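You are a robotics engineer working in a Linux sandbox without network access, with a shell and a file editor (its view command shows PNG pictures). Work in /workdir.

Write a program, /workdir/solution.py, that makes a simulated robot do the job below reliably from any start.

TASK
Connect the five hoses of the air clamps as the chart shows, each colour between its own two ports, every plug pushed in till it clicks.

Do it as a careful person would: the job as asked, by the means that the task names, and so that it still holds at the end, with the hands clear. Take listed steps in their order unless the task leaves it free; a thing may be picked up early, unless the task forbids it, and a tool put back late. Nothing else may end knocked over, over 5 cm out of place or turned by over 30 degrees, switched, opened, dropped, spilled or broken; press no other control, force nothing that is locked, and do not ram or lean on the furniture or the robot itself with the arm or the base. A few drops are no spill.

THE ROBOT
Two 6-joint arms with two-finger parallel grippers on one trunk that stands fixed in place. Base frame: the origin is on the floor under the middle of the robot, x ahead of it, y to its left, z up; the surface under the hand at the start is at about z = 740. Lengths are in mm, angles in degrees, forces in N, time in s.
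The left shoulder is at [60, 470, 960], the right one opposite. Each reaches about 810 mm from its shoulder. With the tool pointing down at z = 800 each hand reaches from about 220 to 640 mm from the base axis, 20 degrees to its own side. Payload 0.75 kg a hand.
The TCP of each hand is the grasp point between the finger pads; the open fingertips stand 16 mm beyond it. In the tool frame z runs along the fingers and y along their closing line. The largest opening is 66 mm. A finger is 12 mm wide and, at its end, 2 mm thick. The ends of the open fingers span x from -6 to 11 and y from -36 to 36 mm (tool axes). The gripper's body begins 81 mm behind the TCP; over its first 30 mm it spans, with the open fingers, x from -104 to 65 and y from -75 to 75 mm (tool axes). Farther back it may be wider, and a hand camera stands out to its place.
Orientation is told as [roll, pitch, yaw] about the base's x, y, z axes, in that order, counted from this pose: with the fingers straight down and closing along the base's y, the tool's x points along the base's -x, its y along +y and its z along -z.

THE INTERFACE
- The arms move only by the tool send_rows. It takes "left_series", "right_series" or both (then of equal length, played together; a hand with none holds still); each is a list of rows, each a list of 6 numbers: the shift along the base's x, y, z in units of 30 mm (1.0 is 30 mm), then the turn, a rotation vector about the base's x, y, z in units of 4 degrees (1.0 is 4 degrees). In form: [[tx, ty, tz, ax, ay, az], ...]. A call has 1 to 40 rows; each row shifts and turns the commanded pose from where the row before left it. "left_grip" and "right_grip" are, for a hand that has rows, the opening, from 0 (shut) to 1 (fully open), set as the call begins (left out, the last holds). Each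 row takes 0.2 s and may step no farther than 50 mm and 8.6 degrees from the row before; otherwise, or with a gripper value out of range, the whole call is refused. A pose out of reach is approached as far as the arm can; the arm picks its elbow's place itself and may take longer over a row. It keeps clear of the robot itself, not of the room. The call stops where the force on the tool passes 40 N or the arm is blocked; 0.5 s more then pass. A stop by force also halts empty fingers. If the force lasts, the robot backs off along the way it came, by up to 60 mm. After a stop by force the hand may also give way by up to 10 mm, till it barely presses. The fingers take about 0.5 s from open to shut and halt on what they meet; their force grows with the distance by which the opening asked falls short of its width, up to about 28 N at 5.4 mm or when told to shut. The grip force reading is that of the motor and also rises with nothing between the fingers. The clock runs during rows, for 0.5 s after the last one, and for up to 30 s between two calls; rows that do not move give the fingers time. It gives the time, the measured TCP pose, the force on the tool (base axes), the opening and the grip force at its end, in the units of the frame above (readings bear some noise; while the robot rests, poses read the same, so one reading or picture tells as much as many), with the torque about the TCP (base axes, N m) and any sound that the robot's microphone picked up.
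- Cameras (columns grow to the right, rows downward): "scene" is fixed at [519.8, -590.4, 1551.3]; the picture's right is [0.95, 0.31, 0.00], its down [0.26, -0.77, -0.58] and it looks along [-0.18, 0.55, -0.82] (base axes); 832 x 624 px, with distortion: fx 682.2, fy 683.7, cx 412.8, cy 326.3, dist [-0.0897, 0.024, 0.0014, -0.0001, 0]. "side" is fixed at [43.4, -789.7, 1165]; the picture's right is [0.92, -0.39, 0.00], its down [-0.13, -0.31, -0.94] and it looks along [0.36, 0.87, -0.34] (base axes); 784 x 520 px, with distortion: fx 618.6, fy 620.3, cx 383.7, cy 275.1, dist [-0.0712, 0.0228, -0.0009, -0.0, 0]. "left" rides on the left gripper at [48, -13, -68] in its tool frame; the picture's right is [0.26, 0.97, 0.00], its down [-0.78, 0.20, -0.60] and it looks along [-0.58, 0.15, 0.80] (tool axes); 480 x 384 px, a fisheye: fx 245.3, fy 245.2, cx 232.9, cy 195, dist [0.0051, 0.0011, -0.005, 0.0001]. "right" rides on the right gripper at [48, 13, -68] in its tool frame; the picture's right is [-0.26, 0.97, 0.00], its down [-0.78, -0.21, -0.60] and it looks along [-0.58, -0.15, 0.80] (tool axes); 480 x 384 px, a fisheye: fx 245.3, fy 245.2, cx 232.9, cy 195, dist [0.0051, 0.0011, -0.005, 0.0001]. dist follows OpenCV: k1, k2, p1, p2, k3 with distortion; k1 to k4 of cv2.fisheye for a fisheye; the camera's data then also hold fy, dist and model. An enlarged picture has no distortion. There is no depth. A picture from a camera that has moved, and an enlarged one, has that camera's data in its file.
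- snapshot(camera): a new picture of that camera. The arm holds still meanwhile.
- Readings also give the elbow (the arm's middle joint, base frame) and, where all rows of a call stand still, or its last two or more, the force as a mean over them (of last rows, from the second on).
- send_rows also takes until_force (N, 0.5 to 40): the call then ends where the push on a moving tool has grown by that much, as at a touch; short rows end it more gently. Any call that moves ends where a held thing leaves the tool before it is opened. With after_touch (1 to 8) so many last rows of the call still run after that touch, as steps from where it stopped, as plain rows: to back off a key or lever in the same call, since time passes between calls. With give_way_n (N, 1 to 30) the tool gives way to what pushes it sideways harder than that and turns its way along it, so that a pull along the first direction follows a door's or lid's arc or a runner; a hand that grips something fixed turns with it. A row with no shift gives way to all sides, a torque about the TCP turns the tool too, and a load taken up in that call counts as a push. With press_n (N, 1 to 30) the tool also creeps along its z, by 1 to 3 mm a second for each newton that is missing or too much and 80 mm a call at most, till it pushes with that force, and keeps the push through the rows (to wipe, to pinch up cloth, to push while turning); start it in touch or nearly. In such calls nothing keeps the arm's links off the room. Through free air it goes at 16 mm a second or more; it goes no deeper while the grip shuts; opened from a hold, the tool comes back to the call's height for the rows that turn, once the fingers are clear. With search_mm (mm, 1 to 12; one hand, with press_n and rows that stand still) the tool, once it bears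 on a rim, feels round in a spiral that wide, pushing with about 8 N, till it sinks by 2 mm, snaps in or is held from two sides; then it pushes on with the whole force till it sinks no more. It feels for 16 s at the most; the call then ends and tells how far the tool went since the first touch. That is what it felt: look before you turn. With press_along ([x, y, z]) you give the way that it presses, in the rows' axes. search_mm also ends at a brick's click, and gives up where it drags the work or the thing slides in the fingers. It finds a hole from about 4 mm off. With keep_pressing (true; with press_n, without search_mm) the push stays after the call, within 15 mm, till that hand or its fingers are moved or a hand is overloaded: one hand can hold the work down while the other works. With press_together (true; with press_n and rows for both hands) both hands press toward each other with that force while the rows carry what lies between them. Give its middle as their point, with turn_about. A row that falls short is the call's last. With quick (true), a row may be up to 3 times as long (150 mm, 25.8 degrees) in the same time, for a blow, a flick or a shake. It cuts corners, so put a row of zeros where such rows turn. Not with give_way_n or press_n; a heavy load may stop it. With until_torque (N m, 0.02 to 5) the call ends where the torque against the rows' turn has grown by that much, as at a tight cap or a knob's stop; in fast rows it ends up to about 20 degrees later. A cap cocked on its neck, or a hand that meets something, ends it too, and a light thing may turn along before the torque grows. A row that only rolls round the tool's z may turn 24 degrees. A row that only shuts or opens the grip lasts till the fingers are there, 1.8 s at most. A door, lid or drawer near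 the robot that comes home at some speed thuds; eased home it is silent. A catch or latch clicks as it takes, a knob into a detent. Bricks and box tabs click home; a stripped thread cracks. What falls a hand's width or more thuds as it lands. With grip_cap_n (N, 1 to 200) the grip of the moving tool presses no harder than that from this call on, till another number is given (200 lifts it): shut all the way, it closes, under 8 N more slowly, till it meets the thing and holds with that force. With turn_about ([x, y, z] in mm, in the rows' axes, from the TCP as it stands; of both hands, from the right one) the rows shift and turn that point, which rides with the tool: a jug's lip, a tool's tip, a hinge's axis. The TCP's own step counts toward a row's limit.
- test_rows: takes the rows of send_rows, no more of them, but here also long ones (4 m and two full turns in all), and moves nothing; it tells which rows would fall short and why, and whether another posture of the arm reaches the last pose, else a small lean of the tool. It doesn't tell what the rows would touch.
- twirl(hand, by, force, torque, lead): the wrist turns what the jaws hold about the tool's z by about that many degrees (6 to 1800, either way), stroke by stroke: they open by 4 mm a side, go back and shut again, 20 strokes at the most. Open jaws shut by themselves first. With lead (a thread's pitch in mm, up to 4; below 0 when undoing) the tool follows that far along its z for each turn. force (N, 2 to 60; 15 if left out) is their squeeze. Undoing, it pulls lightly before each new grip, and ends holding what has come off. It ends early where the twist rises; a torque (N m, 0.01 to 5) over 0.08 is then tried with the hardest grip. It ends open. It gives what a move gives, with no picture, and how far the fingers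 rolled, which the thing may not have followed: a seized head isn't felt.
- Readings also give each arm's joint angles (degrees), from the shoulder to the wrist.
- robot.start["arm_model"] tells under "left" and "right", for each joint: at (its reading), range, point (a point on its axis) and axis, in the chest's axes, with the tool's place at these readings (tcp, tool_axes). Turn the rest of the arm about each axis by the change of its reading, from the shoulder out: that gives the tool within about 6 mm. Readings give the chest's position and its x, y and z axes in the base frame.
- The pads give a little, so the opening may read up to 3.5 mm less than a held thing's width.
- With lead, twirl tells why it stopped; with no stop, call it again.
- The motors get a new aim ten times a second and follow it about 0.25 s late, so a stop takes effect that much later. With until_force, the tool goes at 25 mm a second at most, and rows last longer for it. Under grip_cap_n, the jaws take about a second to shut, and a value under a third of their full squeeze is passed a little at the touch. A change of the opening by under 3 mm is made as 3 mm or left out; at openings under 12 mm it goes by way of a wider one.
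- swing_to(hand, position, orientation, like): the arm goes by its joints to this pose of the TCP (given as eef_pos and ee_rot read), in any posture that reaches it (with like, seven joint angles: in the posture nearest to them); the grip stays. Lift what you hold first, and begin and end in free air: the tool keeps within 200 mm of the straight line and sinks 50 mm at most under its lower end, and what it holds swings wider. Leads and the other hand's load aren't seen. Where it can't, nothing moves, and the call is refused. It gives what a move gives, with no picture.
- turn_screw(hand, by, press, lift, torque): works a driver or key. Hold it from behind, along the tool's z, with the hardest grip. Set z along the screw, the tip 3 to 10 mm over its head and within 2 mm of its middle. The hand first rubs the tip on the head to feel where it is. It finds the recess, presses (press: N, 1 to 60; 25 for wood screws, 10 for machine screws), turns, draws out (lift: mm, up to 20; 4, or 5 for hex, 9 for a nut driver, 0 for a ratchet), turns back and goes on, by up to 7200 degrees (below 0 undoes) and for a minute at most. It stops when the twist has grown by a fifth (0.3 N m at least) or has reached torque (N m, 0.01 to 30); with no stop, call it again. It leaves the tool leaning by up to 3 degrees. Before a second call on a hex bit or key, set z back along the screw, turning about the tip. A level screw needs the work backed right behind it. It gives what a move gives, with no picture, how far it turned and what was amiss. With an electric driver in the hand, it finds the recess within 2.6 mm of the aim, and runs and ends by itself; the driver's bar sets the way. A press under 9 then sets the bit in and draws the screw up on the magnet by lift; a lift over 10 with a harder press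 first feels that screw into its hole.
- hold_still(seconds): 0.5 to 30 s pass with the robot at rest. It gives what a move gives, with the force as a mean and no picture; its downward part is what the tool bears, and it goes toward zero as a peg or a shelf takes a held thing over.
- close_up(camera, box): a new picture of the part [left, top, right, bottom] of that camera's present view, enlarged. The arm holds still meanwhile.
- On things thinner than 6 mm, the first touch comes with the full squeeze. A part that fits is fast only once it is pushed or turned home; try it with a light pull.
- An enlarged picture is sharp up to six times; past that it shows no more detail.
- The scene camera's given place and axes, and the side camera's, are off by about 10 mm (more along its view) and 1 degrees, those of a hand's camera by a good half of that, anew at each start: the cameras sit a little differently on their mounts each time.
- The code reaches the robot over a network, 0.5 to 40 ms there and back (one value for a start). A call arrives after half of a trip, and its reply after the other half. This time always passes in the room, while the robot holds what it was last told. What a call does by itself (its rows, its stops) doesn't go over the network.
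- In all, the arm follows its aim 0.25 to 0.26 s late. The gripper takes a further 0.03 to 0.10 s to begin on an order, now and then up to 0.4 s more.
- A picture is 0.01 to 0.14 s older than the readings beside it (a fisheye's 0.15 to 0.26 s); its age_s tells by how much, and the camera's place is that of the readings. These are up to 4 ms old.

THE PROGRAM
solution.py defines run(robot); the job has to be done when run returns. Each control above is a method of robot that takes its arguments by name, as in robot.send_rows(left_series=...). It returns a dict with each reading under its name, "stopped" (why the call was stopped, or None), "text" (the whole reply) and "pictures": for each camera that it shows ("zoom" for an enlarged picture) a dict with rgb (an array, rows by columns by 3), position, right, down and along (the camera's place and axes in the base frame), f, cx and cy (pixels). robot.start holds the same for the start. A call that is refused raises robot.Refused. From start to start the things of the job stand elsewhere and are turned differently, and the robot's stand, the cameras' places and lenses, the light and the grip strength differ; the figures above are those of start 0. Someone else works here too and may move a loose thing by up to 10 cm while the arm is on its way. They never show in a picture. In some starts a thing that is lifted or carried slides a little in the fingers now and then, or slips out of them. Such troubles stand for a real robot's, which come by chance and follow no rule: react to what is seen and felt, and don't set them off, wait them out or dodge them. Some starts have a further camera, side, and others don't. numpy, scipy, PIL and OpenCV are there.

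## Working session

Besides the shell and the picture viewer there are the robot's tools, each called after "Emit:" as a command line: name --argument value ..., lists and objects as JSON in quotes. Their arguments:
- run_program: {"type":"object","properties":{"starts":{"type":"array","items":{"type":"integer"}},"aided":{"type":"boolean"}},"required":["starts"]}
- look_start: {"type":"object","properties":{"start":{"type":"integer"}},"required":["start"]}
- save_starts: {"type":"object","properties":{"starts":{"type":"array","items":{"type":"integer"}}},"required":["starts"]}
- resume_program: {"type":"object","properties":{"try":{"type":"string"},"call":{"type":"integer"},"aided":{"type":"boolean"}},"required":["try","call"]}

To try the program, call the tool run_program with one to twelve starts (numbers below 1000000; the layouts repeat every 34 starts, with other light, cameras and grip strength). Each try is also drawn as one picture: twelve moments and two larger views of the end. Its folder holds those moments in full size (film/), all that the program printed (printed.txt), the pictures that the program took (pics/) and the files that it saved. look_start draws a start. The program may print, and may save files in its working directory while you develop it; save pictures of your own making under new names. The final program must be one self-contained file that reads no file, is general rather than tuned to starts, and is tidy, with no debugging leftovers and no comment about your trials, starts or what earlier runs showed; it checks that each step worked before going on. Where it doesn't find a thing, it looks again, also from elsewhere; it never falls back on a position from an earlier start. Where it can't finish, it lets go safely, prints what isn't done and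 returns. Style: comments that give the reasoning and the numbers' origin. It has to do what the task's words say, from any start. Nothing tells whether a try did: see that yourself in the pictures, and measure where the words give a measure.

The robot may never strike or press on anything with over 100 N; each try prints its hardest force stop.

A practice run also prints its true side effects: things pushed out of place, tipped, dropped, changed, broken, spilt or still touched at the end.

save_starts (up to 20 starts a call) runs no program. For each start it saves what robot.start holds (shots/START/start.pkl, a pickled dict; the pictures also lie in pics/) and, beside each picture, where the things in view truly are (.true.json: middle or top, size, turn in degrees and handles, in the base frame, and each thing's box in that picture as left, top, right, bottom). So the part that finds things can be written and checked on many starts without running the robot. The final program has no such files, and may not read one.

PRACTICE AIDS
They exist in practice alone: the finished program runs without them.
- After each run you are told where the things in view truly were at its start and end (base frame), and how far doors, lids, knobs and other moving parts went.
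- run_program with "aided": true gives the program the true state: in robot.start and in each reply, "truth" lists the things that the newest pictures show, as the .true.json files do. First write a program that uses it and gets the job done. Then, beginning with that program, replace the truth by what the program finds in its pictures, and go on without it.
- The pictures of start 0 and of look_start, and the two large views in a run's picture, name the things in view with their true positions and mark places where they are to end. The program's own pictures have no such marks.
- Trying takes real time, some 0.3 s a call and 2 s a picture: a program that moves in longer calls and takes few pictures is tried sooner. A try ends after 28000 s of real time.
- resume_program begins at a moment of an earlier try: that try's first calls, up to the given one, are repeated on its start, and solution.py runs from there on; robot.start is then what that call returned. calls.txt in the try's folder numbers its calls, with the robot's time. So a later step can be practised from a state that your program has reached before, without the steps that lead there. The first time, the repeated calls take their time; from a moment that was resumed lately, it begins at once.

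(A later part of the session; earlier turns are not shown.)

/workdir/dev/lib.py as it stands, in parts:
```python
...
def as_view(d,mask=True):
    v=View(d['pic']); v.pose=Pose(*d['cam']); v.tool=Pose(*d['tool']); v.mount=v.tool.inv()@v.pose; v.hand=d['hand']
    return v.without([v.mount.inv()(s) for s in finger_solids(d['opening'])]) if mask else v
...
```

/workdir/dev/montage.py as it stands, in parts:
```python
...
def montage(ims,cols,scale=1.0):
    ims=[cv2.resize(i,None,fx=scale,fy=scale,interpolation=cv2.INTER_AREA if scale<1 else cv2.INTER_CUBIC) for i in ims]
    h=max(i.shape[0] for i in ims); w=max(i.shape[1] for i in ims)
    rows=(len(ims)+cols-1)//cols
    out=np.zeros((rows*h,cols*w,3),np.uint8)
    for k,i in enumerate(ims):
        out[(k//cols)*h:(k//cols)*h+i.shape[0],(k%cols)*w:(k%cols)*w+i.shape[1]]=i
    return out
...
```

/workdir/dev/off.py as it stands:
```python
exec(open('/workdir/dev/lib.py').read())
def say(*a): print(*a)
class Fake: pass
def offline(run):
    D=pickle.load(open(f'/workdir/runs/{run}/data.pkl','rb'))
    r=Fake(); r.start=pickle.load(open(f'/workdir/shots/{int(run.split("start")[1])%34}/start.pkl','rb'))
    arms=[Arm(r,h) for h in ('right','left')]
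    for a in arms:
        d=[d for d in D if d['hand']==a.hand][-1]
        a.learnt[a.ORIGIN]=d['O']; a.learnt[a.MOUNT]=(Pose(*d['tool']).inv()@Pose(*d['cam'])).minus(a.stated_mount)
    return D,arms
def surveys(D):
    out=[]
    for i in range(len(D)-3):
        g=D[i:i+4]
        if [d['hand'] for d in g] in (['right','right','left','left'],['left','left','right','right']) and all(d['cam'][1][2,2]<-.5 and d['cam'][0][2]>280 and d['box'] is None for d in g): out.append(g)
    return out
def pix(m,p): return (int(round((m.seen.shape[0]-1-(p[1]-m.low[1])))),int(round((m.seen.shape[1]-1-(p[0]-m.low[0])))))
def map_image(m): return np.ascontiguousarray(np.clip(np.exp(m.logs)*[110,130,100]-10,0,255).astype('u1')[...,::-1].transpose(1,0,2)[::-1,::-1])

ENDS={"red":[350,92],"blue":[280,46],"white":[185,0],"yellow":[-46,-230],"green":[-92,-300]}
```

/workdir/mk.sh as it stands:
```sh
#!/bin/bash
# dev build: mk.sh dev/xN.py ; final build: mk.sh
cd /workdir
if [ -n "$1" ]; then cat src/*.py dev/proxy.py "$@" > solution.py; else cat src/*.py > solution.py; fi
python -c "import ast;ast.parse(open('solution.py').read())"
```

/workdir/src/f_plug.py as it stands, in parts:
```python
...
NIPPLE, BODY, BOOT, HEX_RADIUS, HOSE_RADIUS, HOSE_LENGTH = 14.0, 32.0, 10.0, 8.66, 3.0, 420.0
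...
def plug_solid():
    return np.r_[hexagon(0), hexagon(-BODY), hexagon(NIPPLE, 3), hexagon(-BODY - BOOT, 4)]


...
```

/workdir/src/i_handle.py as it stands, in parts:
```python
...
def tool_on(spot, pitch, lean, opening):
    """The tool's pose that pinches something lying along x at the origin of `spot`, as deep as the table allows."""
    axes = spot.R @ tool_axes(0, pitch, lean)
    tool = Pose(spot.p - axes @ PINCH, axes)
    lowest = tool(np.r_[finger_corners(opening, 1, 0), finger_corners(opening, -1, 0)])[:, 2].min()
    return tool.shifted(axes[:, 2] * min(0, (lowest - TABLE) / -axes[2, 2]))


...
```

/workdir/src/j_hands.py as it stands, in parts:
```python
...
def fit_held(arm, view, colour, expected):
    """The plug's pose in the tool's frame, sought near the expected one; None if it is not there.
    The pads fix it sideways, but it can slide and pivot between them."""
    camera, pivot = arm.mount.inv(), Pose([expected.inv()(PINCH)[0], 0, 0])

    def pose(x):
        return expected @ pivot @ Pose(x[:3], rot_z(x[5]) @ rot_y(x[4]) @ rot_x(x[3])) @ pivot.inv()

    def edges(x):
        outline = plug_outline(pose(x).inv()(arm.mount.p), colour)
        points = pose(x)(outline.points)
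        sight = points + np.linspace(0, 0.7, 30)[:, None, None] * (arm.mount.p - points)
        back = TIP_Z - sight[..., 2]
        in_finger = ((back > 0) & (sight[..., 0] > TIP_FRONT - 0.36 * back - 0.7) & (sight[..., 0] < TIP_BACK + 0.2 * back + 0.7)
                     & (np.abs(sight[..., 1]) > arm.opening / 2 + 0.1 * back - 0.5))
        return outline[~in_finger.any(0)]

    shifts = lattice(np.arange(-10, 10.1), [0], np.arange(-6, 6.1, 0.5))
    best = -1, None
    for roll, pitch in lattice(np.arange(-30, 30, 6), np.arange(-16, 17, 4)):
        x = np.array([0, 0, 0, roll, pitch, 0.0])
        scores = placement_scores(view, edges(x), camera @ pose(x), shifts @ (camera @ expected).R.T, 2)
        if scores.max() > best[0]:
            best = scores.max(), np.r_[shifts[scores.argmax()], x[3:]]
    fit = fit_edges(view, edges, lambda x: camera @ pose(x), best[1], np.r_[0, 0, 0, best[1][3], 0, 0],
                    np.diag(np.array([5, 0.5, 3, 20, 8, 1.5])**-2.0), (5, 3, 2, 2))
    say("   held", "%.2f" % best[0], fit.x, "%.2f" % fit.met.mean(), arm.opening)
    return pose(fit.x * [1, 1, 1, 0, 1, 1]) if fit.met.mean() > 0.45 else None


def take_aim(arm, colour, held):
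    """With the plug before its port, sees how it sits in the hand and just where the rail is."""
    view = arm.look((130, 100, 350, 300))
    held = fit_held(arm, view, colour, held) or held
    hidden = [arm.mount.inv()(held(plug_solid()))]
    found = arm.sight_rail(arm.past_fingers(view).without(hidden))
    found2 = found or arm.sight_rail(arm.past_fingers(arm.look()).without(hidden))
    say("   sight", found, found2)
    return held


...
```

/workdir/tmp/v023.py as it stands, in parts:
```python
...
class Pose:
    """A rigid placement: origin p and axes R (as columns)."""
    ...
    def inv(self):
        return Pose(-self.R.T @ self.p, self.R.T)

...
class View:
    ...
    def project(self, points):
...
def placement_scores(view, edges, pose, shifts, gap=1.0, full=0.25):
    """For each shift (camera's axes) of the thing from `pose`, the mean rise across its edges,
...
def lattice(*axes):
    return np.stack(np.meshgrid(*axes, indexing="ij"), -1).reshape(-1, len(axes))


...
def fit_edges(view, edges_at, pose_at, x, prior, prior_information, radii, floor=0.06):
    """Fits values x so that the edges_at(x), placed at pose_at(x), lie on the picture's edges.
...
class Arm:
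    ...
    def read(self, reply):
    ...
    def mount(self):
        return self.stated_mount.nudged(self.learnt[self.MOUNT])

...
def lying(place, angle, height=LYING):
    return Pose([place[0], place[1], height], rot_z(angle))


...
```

View /workdir/tmp/a.png

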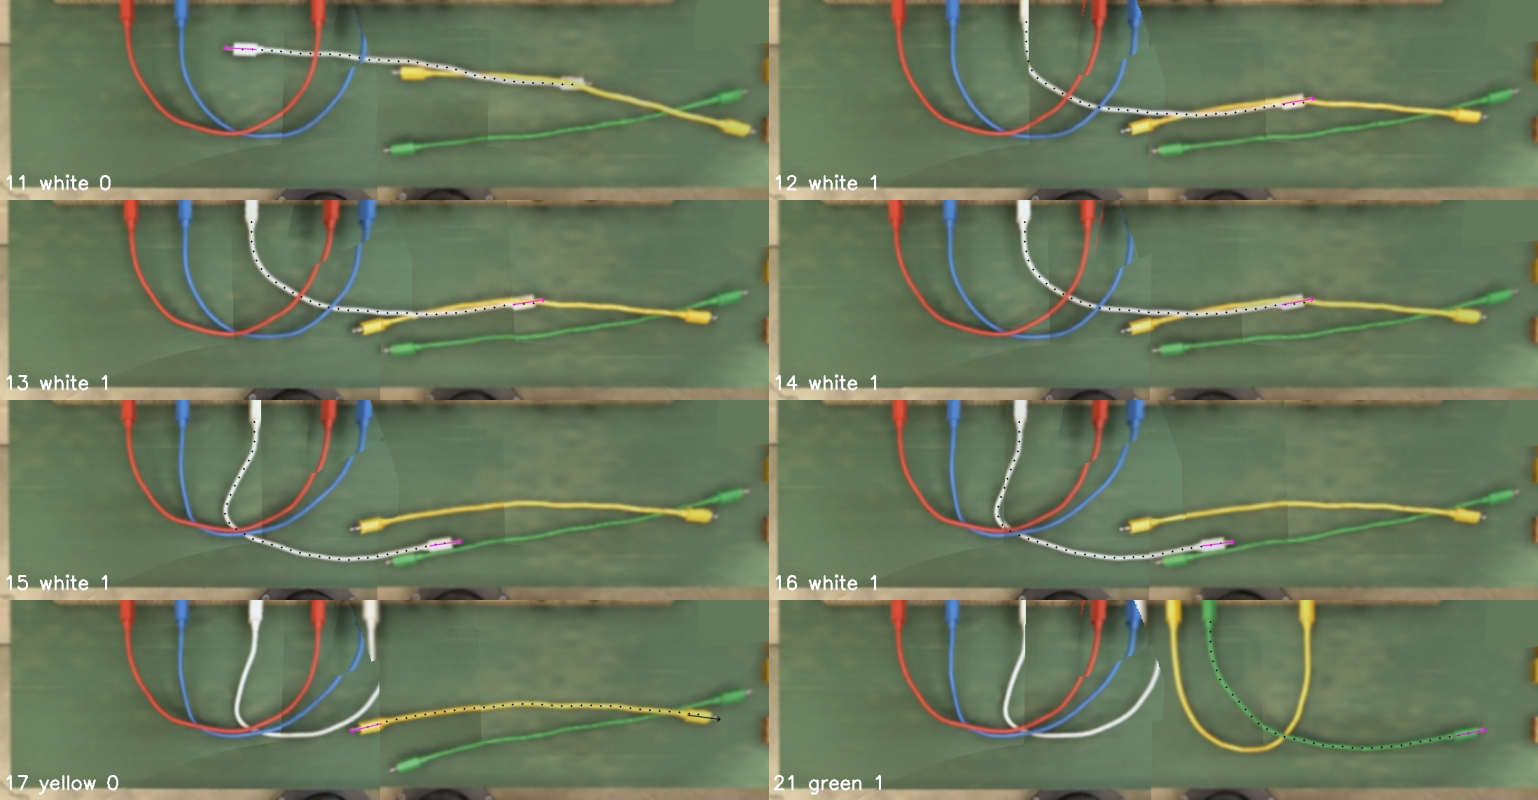

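```bash
cd /workdir && for s in 20 23 18; do echo == $s; awk '/^CONNECT red 92/{f=1} f{print} /^GAPS/{if(f)exit}' runs/023_start$s/dev.txt | cut -c1-125 | grep -v "push [48] \|push 1[28] "; done
cat > dev/t_nofit.py <<'E'
exec(open('/workdir/dev/off.py').read())
ims=[]
for s in (20,23,18):
    D,arms=offline(f'023_start{s}'); L=open(f'runs/023_start{s}/dev.txt').read().split('\n')
    n=[i for i,l in enumerate(L) if l.split()[:1]==['held'] and float(l.split()[-2])<=.45][0]
    i=[k for k,d in enumerate(D) if d['line']<=n and d['box']][-1]
    for d in (D[i-1],D[i],D[i+1]): ims.append(cv2.resize(np.ascontiguousarray(d['pic']['rgb'][...,::-1]),(440,380)))
cv2.imwrite('tmp/a.png',montage(ims,3))
E
python dev/t_nofit.py
```

```text
== 20
CONNECT red 92 left [-208.54  -33.74] -110 pitch 20 lean 0 cost 1.4
   hover [29.97  1.39  0.  ] cover 0.00 -18
   at [ 0.55 -0.36  0.98 -0.19 -0.21 -0.1 ]
   opening 14.4
   stage lag 5.1 [ 0.4 -0.7 -5.6] 14.4 None
   stage lag 2.7 [  6.8 -11.7  -5. ] 14.4 None
   stage lag 1.4 [  6.3 -12.1  -2.7] 14.4 None
   stage lag 3.0 [ 4.3 -5.8 -4.7] 14.4 None
   stage lag 2.8 [-7.3 10.3  1. ] 14.4 None
   held 0.49 [-11.14   0.22   6.1   -6.12   9.12   0.82] 0.37 14.4
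   sight True True
   near [-3.24 -0.83  0.24]
   push 0 [1.24 0.55 0.02] F[ 0.  -0.7  1.8] M[ 0.14 -0.03 -0.08] o14.4
   push 0 [ 5.12  1.46 -0.57] F[-8.5 10.2  1.9] M[-0.05 -0.12  0.07] o14.4
   push 0 [ 7.93  0.96 -0.64] F[-8.8 10.9  2.8] M[-0.07 -0.12  0.01] o14.4
   push 0 [10.95  1.19 -0.34] F[-9.3 10.7  1.4] M[-0.06 -0.11  0.03] o14.4
   push 0 [12.47  1.11 -0.84] F[-10.4  10.2   3. ] M[-0.05 -0.09  0.05] o14.4
   push 0 [12.45  1.01 -0.9 ] F[-9.3 10.1  2.5] M[-0.1  -0.15  0.02] o14.4
   push 16 [24.77  7.38  2.33] F[-19.9   6.4   1.1] M[-0.12  0.09 -0.04] o14.4
   push 20 [24.26  7.56  2.5 ] F[-6.   7.  -0.2] M[-0.04 -0.09  0.02] o14.4 ## stops so far: 1, the hardest at 40 N ## stoppe
   shove [24.27  7.38  2.87] F[-8.2  8.6  0.2] M[-0.04 -0.1   0.04] o14.4 ## stops so far: 2, the hardest at 40 N ## stopped 
   RESULT left [ 0 92  0] force 20 clicked False
GAPS left {92: inf}
== 23
CONNECT red 92 left [-116.29  -36.51] -65 pitch 20 lean 0 cost 1.4
   hover [21.77 -5.64  0.  ] cover 0.00 -18
   at [-0.29 -0.7   1.48 -0.01 -0.03  0.13]
   opening 14.0
   stage lag 3.6 [-0.6  0.6 -5.9] 14.0 None
   stage lag 2.7 [  8.1 -13.8  -4.1] 14.0 None
   stage lag 0.9 [  8.  -12.4  -4.9] 14.0 None
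   stage lag 0.7 [  8.1 -10.4  -5.3] 14.0 None
   held 0.48 [-2.04  0.08  6.51 11.81  8.42  0.39] 0.29 14.0
   sight True True
   near [-1.02 -2.28  0.58]
   push 0 [ 1.33  2.19 -0.72] F[-9.6  9.5  1.4] M[-0.08 -0.01  0.01] o14.0
   push 0 [ 4.12  2.76 -0.99] F[-9.9 10.5  2.5] M[-0.05 -0.1   0.  ] o14.0
   push 0 [ 6.97  1.64 -1.53] F[-9.7 10.1  2.4] M[-0.02 -0.1   0.02] o14.0
   push 0 [ 9.39  1.06 -1.21] F[-10.1  10.9   2. ] M[-0.07 -0.1  -0.01] o14.0
   push 0 [10.14  1.2  -2.29] F[-11.6  11.5   1.7] M[-0.06 -0.1  -0.02] o14.0
   push 16 [10.73  2.09 -2.71] F[-31.1  15.7   2.1] M[-0.24  0.04  0.08] o14.0
   push 20 [10.93  2.19 -2.92] F[-25.6   5.6   3.2] M[0.21 0.44 0.23] o14.0
   push 22 [11.07  2.35 -2.95] F[-27.3   4.8   3.3] M[0.18 0.61 0.37] o13.7
   push 24 [11.06 -0.17 -3.79] F[ 4.6 -5.5 -0.7] M[-0.01  0.08 -0.02] o13.7 ## stops so far: 1 ## stopped in row 3 (left hand
   shove [18.56  2.33  0.15] F[ 5.1 -5.2 -1. ] M[-0.01 -0.11 -0.16] o14.0 ## stops so far: 2, the hardest at 41 N ## stopped 
   RESULT left [ 0 92  0] force 24 clicked False
GAPS left {92: inf}
== 18
CONNECT red 92 left [-143.57  -41.38] -89 pitch 20 lean 0 cost 1.1
   hover [17.85 -0.26  0.  ] cover 0.13 -18
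   at [ 1.49 -0.68  5.46 -0.55 -0.17  0.07]
   opening 15.9
   stage lag 7.0 [-0.2  0.6 -5.5] 15.9 None
   stage lag 1.3 [  9.3 -10.8  -3.5] 15.9 None
   stage lag 1.6 [ 8.8 -9.  -4.1] 15.9 None
   stage lag 1.6 [-4.8  5.3  1.1] 15.9 None
   held 0.47 [-0.18 -0.14 -2.26  2.73 16.26  0.69] 0.26 15.7
   sight True True
   near [-2.82  1.11  0.92]
   push 0 [ 2.13  0.34 -0.17] F[-12.    8.8   1.4] M[-0.07 -0.11  0.05] o15.7
   push 0 [ 6.05  0.12 -1.25] F[-10.8   8.5   1.6] M[0.07 0.02 0.1 ] o15.7
   push 0 [ 9.38  0.13 -0.68] F[-11.    9.6   1.9] M[-0.06 -0.13  0.06] o15.7
   push 0 [12.1  -0.12 -0.87] F[-11.3   9.8   1. ] M[-0.03 -0.13  0.06] o15.7
   push 0 [13.3  -0.79 -0.56] F[-11.8   9.3   1.2] M[-0.05 -0.1   0.03] o15.7
   push 16 [22.44 -0.14  1.89] F[-13.4  -0.2  -2. ] M[-0.02  0.38  0.08] o15.7
   push 20 [22.86 -0.41  1.86] F[-13.3  -4.5  -2.3] M[-0.06  0.51  0.06] o15.7
   push 22 [23.28 -0.32  2.02] F[-16.2  -2.7  -0.7] M[-0.01  0.35 -0.09] o15.7
   push 24 [23.38 -0.48  1.92] F[-24.1   0.7  -1.5] M[-0.29  0.05 -0.03] o15.7
   shove [23.48 -0.67  1.82] F[-21.4  -5.5  -1.9] M[-0.04  0.76 -0.06] o15.7
   RESULT left [ 0 92  0] force 26 clicked False
GAPS left {92: np.float64(0.5)}
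```

View /workdir/tmp/a.png

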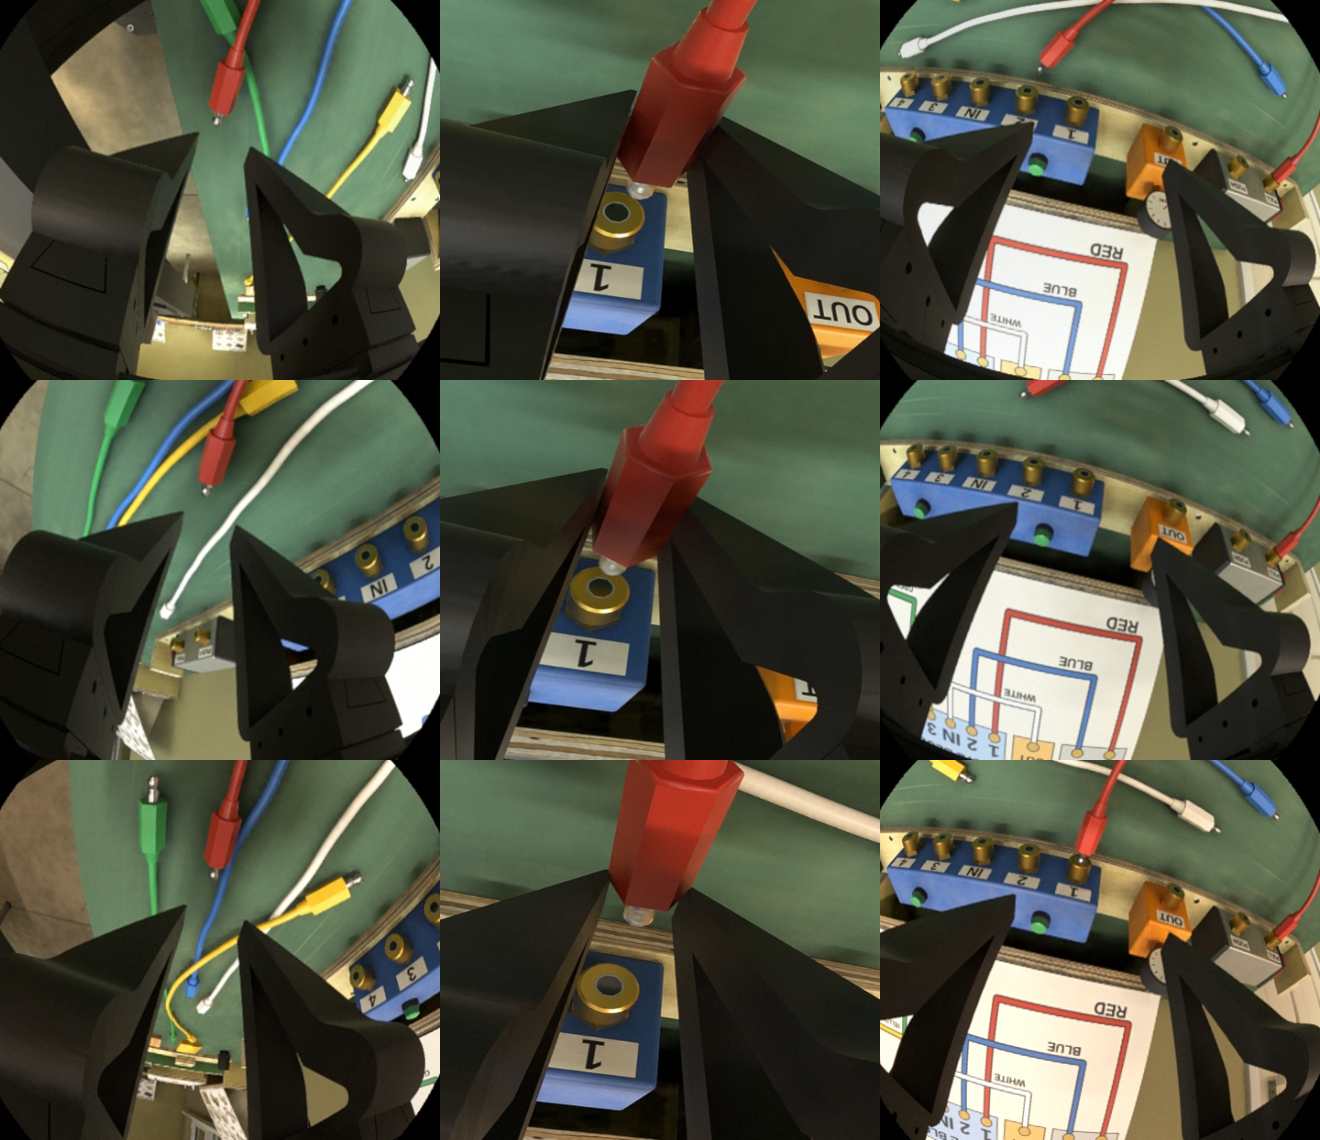

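```bash
cd /workdir && cat runs/0{19,22,23}_start*/dev.txt | grep "^   held" | tr -d '[]' | awk '{print $2,$3,$5,$7,$9}' > tmp/h.txt; python -c "
import numpy as np
a=np.loadtxt('tmp/h.txt'); print(len(a)); print(np.percentile(a,[0,1,2,5,50,95,99,100],axis=0).round(2)); print(a[a[:,4]<.7])"
python - <<'E'
s=open('/workdir/src/j_hands.py').read()
old=s[s.index("    shifts = lattice(np.arange(-10, 10.1)"):s.index("def take_aim")]
new='''    # A plug that lay on another hose when it was gripped can be far off, so a failed search is repeated wider.
    for wide in (1, 2):
        shifts = lattice(np.arange(-10 * wide, 10 * wide + 0.1), [0], np.arange(-6 * wide, 6 * wide + 0.1, 0.5))
        best = -1, None
        for roll, pitch in lattice(np.arange(-30, 30, 6), np.arange(-16 * wide, 16 * wide + 1, 4)):
            x = np.array([0, 0, 0, roll, pitch, 0.0])
            scores = placement_scores(view, edges(x), camera @ pose(x), shifts @ (camera @ expected).R.T, 2)
            if scores.max() > best[0]:
                best = scores.max(), np.r_[shifts[scores.argmax()], x[3:]]
        fit = fit_edges(view, edges, lambda x: camera @ pose(x), best[1], best[1] * [wide - 1, 0, wide - 1, 1, wide - 1, 0],
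                        np.diag(np.array([5, 0.5, 3, 20, 8, 1.5])**-2.0), (5, 3, 2, 2))
        say("   held", "%.2f" % best[0], fit.x, "%.2f" % fit.met.mean(), arm.opening)
        if fit.met.mean() > 0.5:
            return pose(fit.x * [1, 1, 1, 0, 1, 1])
    return None


'''
open('/workdir/src/j_hands.py','w').write(s.replace(old,new))
E
./mk.sh; cat > dev/t_nofit.py <<'E'
exec(open('/workdir/dev/off.py').read())
import time
ims=[]
for s in (20,23,18):
    D,arms=offline(f'023_start{s}'); L=open(f'runs/023_start{s}/dev.txt').read().split('\n')
    n=[i for i,l in enumerate(L) if l.split()[:1]==['held'] and float(l.split()[-2])<=.45][0]
    i=[k for k,d in enumerate(D) if d['line']<=n and d['box']][-1]; d=D[i]
    arm=[a for a in arms if a.hand==d['hand']][0]; arm.opening=d['opening']
    plug=lying((-100,0),0); held=tool_on(plug@Pose([-18,0,0]),20,0,2*HEX_RADIUS).inv()@plug
    v=as_view(d); t=time.time(); h=fit_held(arm,v,'red',held); print(s,time.time()-t)
    im=np.ascontiguousarray(d['pic']['rgb'][...,::-1])
    if h is not None:
        for p in v.project(arm.mount.inv()(h(plug_solid()))): cv2.circle(im,tuple(int(x) for x in p),3,(0,255,255),-1)
    ims.append(cv2.resize(im,(440,380)))
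cv2.imwrite('tmp/a.png',montage(ims,3))
E
python dev/t_nofit.py
```

```text
329
[[  0.47 -11.14  -3.36 -10.24   0.26]
 [  0.51  -5.99  -2.39  -7.01   0.39]
 [  0.6   -4.65  -2.24  -5.92   0.51]
 [  0.65  -3.37  -1.67  -4.52   0.56]
 [  0.79  -0.92  -0.15  -1.13   0.71]
 [  0.9    0.85   1.76   1.91   0.79]
 [  0.91   1.46   5.93   9.74   0.82]
 [  0.92   7.28   8.57  17.07   0.85]]
[[ 6.800e-01 -1.200e+00 -3.360e+00 -2.990e+00  6.000e-01]
 [ 8.800e-01  5.600e-01 -8.300e-01 -3.140e+00  5.800e-01]
 [ 8.300e-01 -1.970e+00 -7.500e-01 -8.500e-01  6.300e-01]
 [ 8.800e-01 -7.800e-01 -5.000e-01 -4.090e+00  5.600e-01]
 [ 8.800e-01  3.800e-01 -8.200e-01 -5.800e+00  6.400e-01]
 [ 7.300e-01  5.200e-01 -1.570e+00 -5.800e+00  6.900e-01]
 [ 6.300e-01 -3.200e-01  1.880e+00 -1.010e+00  5.600e-01]
 [ 6.700e-01  1.020e+00 -1.200e+00 -4.920e+00  6.100e-01]
 [ 7.100e-01 -1.720e+00  3.300e-01 -1.600e+00  6.400e-01]
 [ 7.300e-01 -1.650e+00 -1.100e-01 -3.200e-01  6.300e-01]
 [ 9.000e-01 -1.740e+00  2.800e-01 -4.210e+00  6.500e-01]
 [ 8.100e-01 -3.250e+00  7.300e-01 -1.650e+00  6.400e-01]
 [ 6.400e-01 -4.500e+00  8.570e+00 -6.960e+00  6.100e-01]
 [ 8.700e-01 -1.660e+00  2.000e-01 -4.570e+00  6.500e-01]
 [ 6.900e-01 -1.130e+00  8.600e-01  9.000e-02  5.600e-01]
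 [ 8.000e-01 -4.100e-01 -5.300e-01 -2.700e+00  6.400e-01]
 [ 9.200e-01 -1.530e+00  2.000e-01 -3.440e+00  6.200e-01]
 [ 7.000e-01  1.200e-01  1.500e-01  1.550e+00  5.100e-01]
 [ 6.900e-01 -2.020e+00  3.500e-01 -1.240e+00  4.300e-01]
 [ 8.800e-01 -2.000e-02 -7.800e-01 -2.210e+00  6.200e-01]
 [ 8.200e-01 -1.600e-01  7.000e-02 -1.740e+00  6.800e-01]
 [ 6.000e-01 -5.400e-01 -1.500e-01  1.707e+01  5.400e-01]
 [ 9.100e-01 -8.000e-02 -9.600e-01 -2.810e+00  6.300e-01]
 [ 7.900e-01 -2.450e+00  1.800e-01 -6.080e+00  6.000e-01]
 [ 9.000e-01  1.030e+00 -4.900e-01 -3.970e+00  6.300e-01]
 [ 9.000e-01 -7.300e-01 -4.400e-01 -2.380e+00  6.400e-01]
 [ 7.200e-01  7.200e-01  4.000e-02  3.490e+00  6.700e-01]
 [ 8.200e-01 -1.760e+00  2.750e+00 -3.670e+00  6.800e-01]
 [ 6.900e-01  2.000e-01 -3.600e-01 -5.600e-01  6.000e-01]
 [ 6.900e-01  8.000e-02 -6.800e-01 -2.700e+00  5.800e-01]
 [ 8.900e-01  2.000e-02 -9.700e-01 -3.230e+00  6.700e-01]
 [ 7.200e-01  1.820e+00 -2.290e+00 -2.970e+00  6.700e-01]
 [ 7.500e-01 -3.440e+00 -1.900e-01 -8.400e-01  6.600e-01]
 [ 8.100e-01 -2.760e+00  1.170e+00  2.130e+00  6.300e-01]
 [ 8.900e-01 -1.040e+00 -5.300e-01 -4.300e+00  6.800e-01]
 [ 8.000e-01 -2.460e+00  6.000e-01 -2.130e+00  6.800e-01]
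 [ 8.100e-01  1.270e+00 -1.090e+00 -1.560e+00  6.100e-01]
 [ 8.700e-01 -1.240e+00 -4.900e-01 -2.170e+00  6.000e-01]
 [ 8.700e-01 -3.600e-01 -6.800e-01 -3.620e+00  6.400e-01]
 [ 7.100e-01 -1.000e-02 -3.600e-01 -7.300e-01  6.800e-01]
 [ 6.500e-01  7.280e+00  2.970e+00  1.177e+01  3.200e-01]
 [ 8.900e-01 -1.030e+00 -4.200e-01 -3.920e+00  6.700e-01]
 [ 7.700e-01 -7.000e-02 -2.220e+00 -6.200e-01  6.700e-01]
 [ 7.200e-01 -2.200e+00  4.500e-01 -7.630e+00  5.100e-01]
 [ 8.100e-01 -7.000e-01  1.110e+00 -2.700e-01  6.800e-01]
 [ 6.400e-01 -3.980e+00  1.820e+00 -1.330e+00  6.400e-01]
 [ 8.900e-01 -1.780e+00 -6.000e-02 -1.950e+00  6.800e-01]
 [ 6.800e-01  9.000e-02  1.740e+00  7.460e+00  6.400e-01]
 [ 8.900e-01 -2.630e+00  9.500e-01 -2.340e+00  6.700e-01]
 [ 7.600e-01 -1.100e-01  4.800e-01 -1.230e+00  6.600e-01]
 [ 8.900e-01  2.500e-01 -1.090e+00 -2.510e+00  6.400e-01]
 [ 7.400e-01  2.000e-02 -1.710e+00 -2.000e-01  6.900e-01]
 [ 7.100e-01 -2.880e+00  7.200e-01 -1.640e+00  5.600e-01]
 [ 7.200e-01 -1.200e-01  9.000e-02 -7.000e-01  5.600e-01]
 [ 7.000e-01 -4.710e+00  5.490e+00 -1.980e+00  5.300e-01]
 [ 7.200e-01 -2.150e+00  2.700e-01 -3.690e+00  5.300e-01]
 [ 9.000e-01 -2.360e+00  1.200e-01 -3.890e+00  6.300e-01]
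 [ 9.100e-01 -1.920e+00  8.000e-02 -4.590e+00  6.700e-01]
 [ 7.400e-01 -1.660e+00  3.010e+00  2.420e+00  6.900e-01]
 [ 7.500e-01 -1.650e+00  2.800e-01 -3.200e-01  6.700e-01]
 [ 9.000e-01 -8.000e-02 -1.060e+00 -3.770e+00  6.200e-01]
 [ 8.200e-01  2.200e-01 -1.590e+00 -5.600e-01  6.800e-01]
 [ 7.500e-01 -1.720e+00 -6.900e-01 -2.310e+00  6.100e-01]
 [ 7.200e-01 -1.030e+00  7.000e-02 -6.000e-01  6.100e-01]
 [ 8.800e-01  1.330e+00 -2.430e+00 -3.050e+00  6.600e-01]
 [ 9.000e-01 -4.300e-01 -1.220e+00 -2.620e+00  6.900e-01]
 [ 7.100e-01 -5.400e-01 -5.900e-01 -5.600e-01  6.900e-01]
 [ 8.900e-01 -2.420e+00  6.600e-01 -2.770e+00  6.800e-01]
 [ 7.500e-01 -9.700e-01 -5.000e-02 -7.000e-01  6.900e-01]
 [ 7.400e-01 -9.500e-01  4.000e-01 -3.080e+00  6.300e-01]
 [ 7.700e-01 -1.770e+00  3.900e-01 -4.700e-01  6.600e-01]
 [ 7.000e-01 -2.250e+00  5.300e-01 -2.910e+00  5.000e-01]
 [ 6.600e-01 -2.430e+00  1.180e+00 -1.050e+00  6.700e-01]
 [ 7.000e-01 -3.500e-01 -7.100e-01  6.400e-01  6.100e-01]
 [ 7.700e-01 -0.000e+00 -5.900e-01 -2.490e+00  6.800e-01]
 [ 4.700e-01 -1.800e-01 -2.260e+00  1.626e+01  2.600e-01]
 [ 8.100e-01 -1.100e-01 -6.900e-01 -1.570e+00  6.800e-01]
 [ 6.000e-01 -4.720e+00 -3.000e-01 -3.630e+00  6.400e-01]
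 [ 7.600e-01 -4.300e-01 -1.530e+00 -9.100e-01  6.900e-01]
 [ 7.600e-01 -2.580e+00  5.600e-01 -1.710e+00  6.800e-01]
 [ 8.900e-01 -1.430e+00  4.200e-01 -2.130e+00  6.700e-01]
 [ 7.300e-01  7.300e-01 -3.000e-01 -9.000e-01  6.800e-01]
 [ 8.000e-01 -4.100e+00  1.900e-01 -2.120e+00  6.800e-01]
 [ 7.100e-01 -9.400e-01 -1.410e+00 -0.000e+00  6.300e-01]
 [ 7.200e-01 -2.970e+00  3.100e-01 -5.600e-01  6.200e-01]
 [ 9.000e-01 -2.400e-01 -4.300e-01 -4.260e+00  6.700e-01]
 [ 7.300e-01 -1.030e+00 -6.000e-02 -3.120e+00  6.700e-01]
 [ 4.900e-01 -1.114e+01  6.100e+00  9.120e+00  3.700e-01]
 [ 8.200e-01 -1.110e+00 -4.800e-01 -1.900e+00  6.900e-01]
 [ 7.300e-01 -4.900e-01 -2.200e-01 -3.400e+00  6.800e-01]
 [ 8.200e-01 -7.400e-01  1.250e+00  2.240e+00  6.700e-01]
 [ 8.700e-01  1.340e+00 -6.300e-01 -5.530e+00  6.700e-01]
 [ 7.700e-01 -1.730e+00  6.500e-01 -6.500e-01  6.000e-01]
 [ 8.600e-01 -2.600e-01  2.300e-01 -2.530e+00  6.600e-01]
 [ 7.000e-01 -2.600e+00  1.300e+00 -2.210e+00  6.800e-01]
 [ 4.800e-01 -2.040e+00  6.510e+00  8.420e+00  2.900e-01]
 [ 7.000e-01  4.000e-02 -1.480e+00 -2.670e+00  4.900e-01]
 [ 7.000e-01 -8.800e-01 -3.400e-01 -7.100e-01  6.900e-01]
 [ 8.700e-01 -2.160e+00  1.900e-01 -8.800e-01  6.000e-01]
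 [ 8.700e-01 -1.470e+00 -9.800e-01 -1.200e+00  6.400e-01]
 [ 7.700e-01 -2.080e+00  5.600e-01 -4.600e-01  6.600e-01]
 [ 8.000e-01 -1.880e+00  2.100e+00 -1.720e+00  6.800e-01]
 [ 6.200e-01 -8.600e-01 -9.800e-01 -2.820e+00  6.200e-01]
 [ 6.300e-01 -8.800e-01  2.300e-01 -1.520e+00  6.300e-01]
 [ 6.000e-01 -1.160e+00 -2.400e-01 -6.600e-01  5.800e-01]
 [ 8.600e-01 -2.410e+00 -5.000e-02 -6.500e-01  6.500e-01]
 [ 9.000e-01 -6.200e-01  1.900e-01 -2.040e+00  6.500e-01]
 [ 7.600e-01 -1.040e+00  6.000e-02 -3.370e+00  5.700e-01]
 [ 7.000e-01 -3.000e-02 -9.400e-01 -5.690e+00  6.700e-01]
 [ 8.800e-01  1.210e+00 -7.900e-01 -2.530e+00  6.400e-01]
 [ 8.200e-01 -7.300e-01  1.700e-01 -2.170e+00  6.800e-01]
 [ 7.200e-01 -1.240e+00  5.000e-01 -1.700e-01  6.100e-01]
 [ 9.000e-01  1.330e+00 -7.800e-01 -3.660e+00  6.600e-01]
 [ 8.700e-01  5.400e-01 -2.600e-01 -2.860e+00  6.600e-01]
 [ 7.800e-01 -1.750e+00 -3.300e-01 -2.700e-01  6.900e-01]
 [ 7.800e-01 -1.480e+00  2.300e-01  8.800e-01  6.800e-01]
 [ 7.100e-01 -5.000e-02 -9.000e-01 -1.800e-01  5.900e-01]
 [ 7.600e-01 -5.800e-01 -6.000e-02 -1.540e+00  6.600e-01]
 [ 7.900e-01 -1.510e+00 -6.600e-01  9.000e-02  6.800e-01]
 [ 6.800e-01 -7.400e-01 -1.980e+00 -1.024e+01  5.400e-01]
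 [ 7.000e-01  6.200e-01 -6.800e-01  1.090e+00  6.400e-01]
 [ 7.000e-01 -1.110e+00  5.000e-02  6.400e-01  6.400e-01]
 [ 6.500e-01 -6.300e-01 -3.300e-01 -1.610e+00  6.100e-01]
 [ 8.800e-01 -7.900e-01 -5.400e-01 -2.880e+00  5.800e-01]
 [ 8.800e-01 -8.600e-01 -1.200e-01 -1.520e+00  6.200e-01]
 [ 7.800e-01 -3.700e+00  1.590e+00 -2.150e+00  6.900e-01]
 [ 7.400e-01 -1.440e+00  1.650e+00 -3.540e+00  6.500e-01]
 [ 6.000e-01 -1.800e+00 -7.400e-01 -1.510e+00  5.200e-01]
 [ 6.500e-01 -2.640e+00 -2.600e-01 -1.500e-01  5.400e-01]
 [ 5.200e-01 -1.440e+00 -1.120e+00  5.100e-01  5.800e-01]
 [ 5.200e-01 -2.150e+00 -7.100e-01 -5.700e-01  5.600e-01]]
   held 0.53 [-9.18  0.34  5.77 -3.47 -6.88 -0.67] 0.48 14.4
   held 0.70 [-12.3    0.08   8.51  -0.93  -4.07  -0.32] 0.69 14.4
20 2.99721622467041
   held 0.45 [-6.16  0.37  4.16 12.35 -2.09 -1.04] 0.21 14.0
   held 0.59 [-13.88   0.2   11.21  21.25   6.37   0.2 ] 0.31 14.0
23 3.0222651958465576
   held 0.36 [ 0.03  0.   -3.69  5.85 -0.16 -0.07] 0.19 15.7
   held 0.48 [16.45  0.03 -4.48  1.14 30.84 -0.27] 0.54 15.7
18 2.7252674102783203
```

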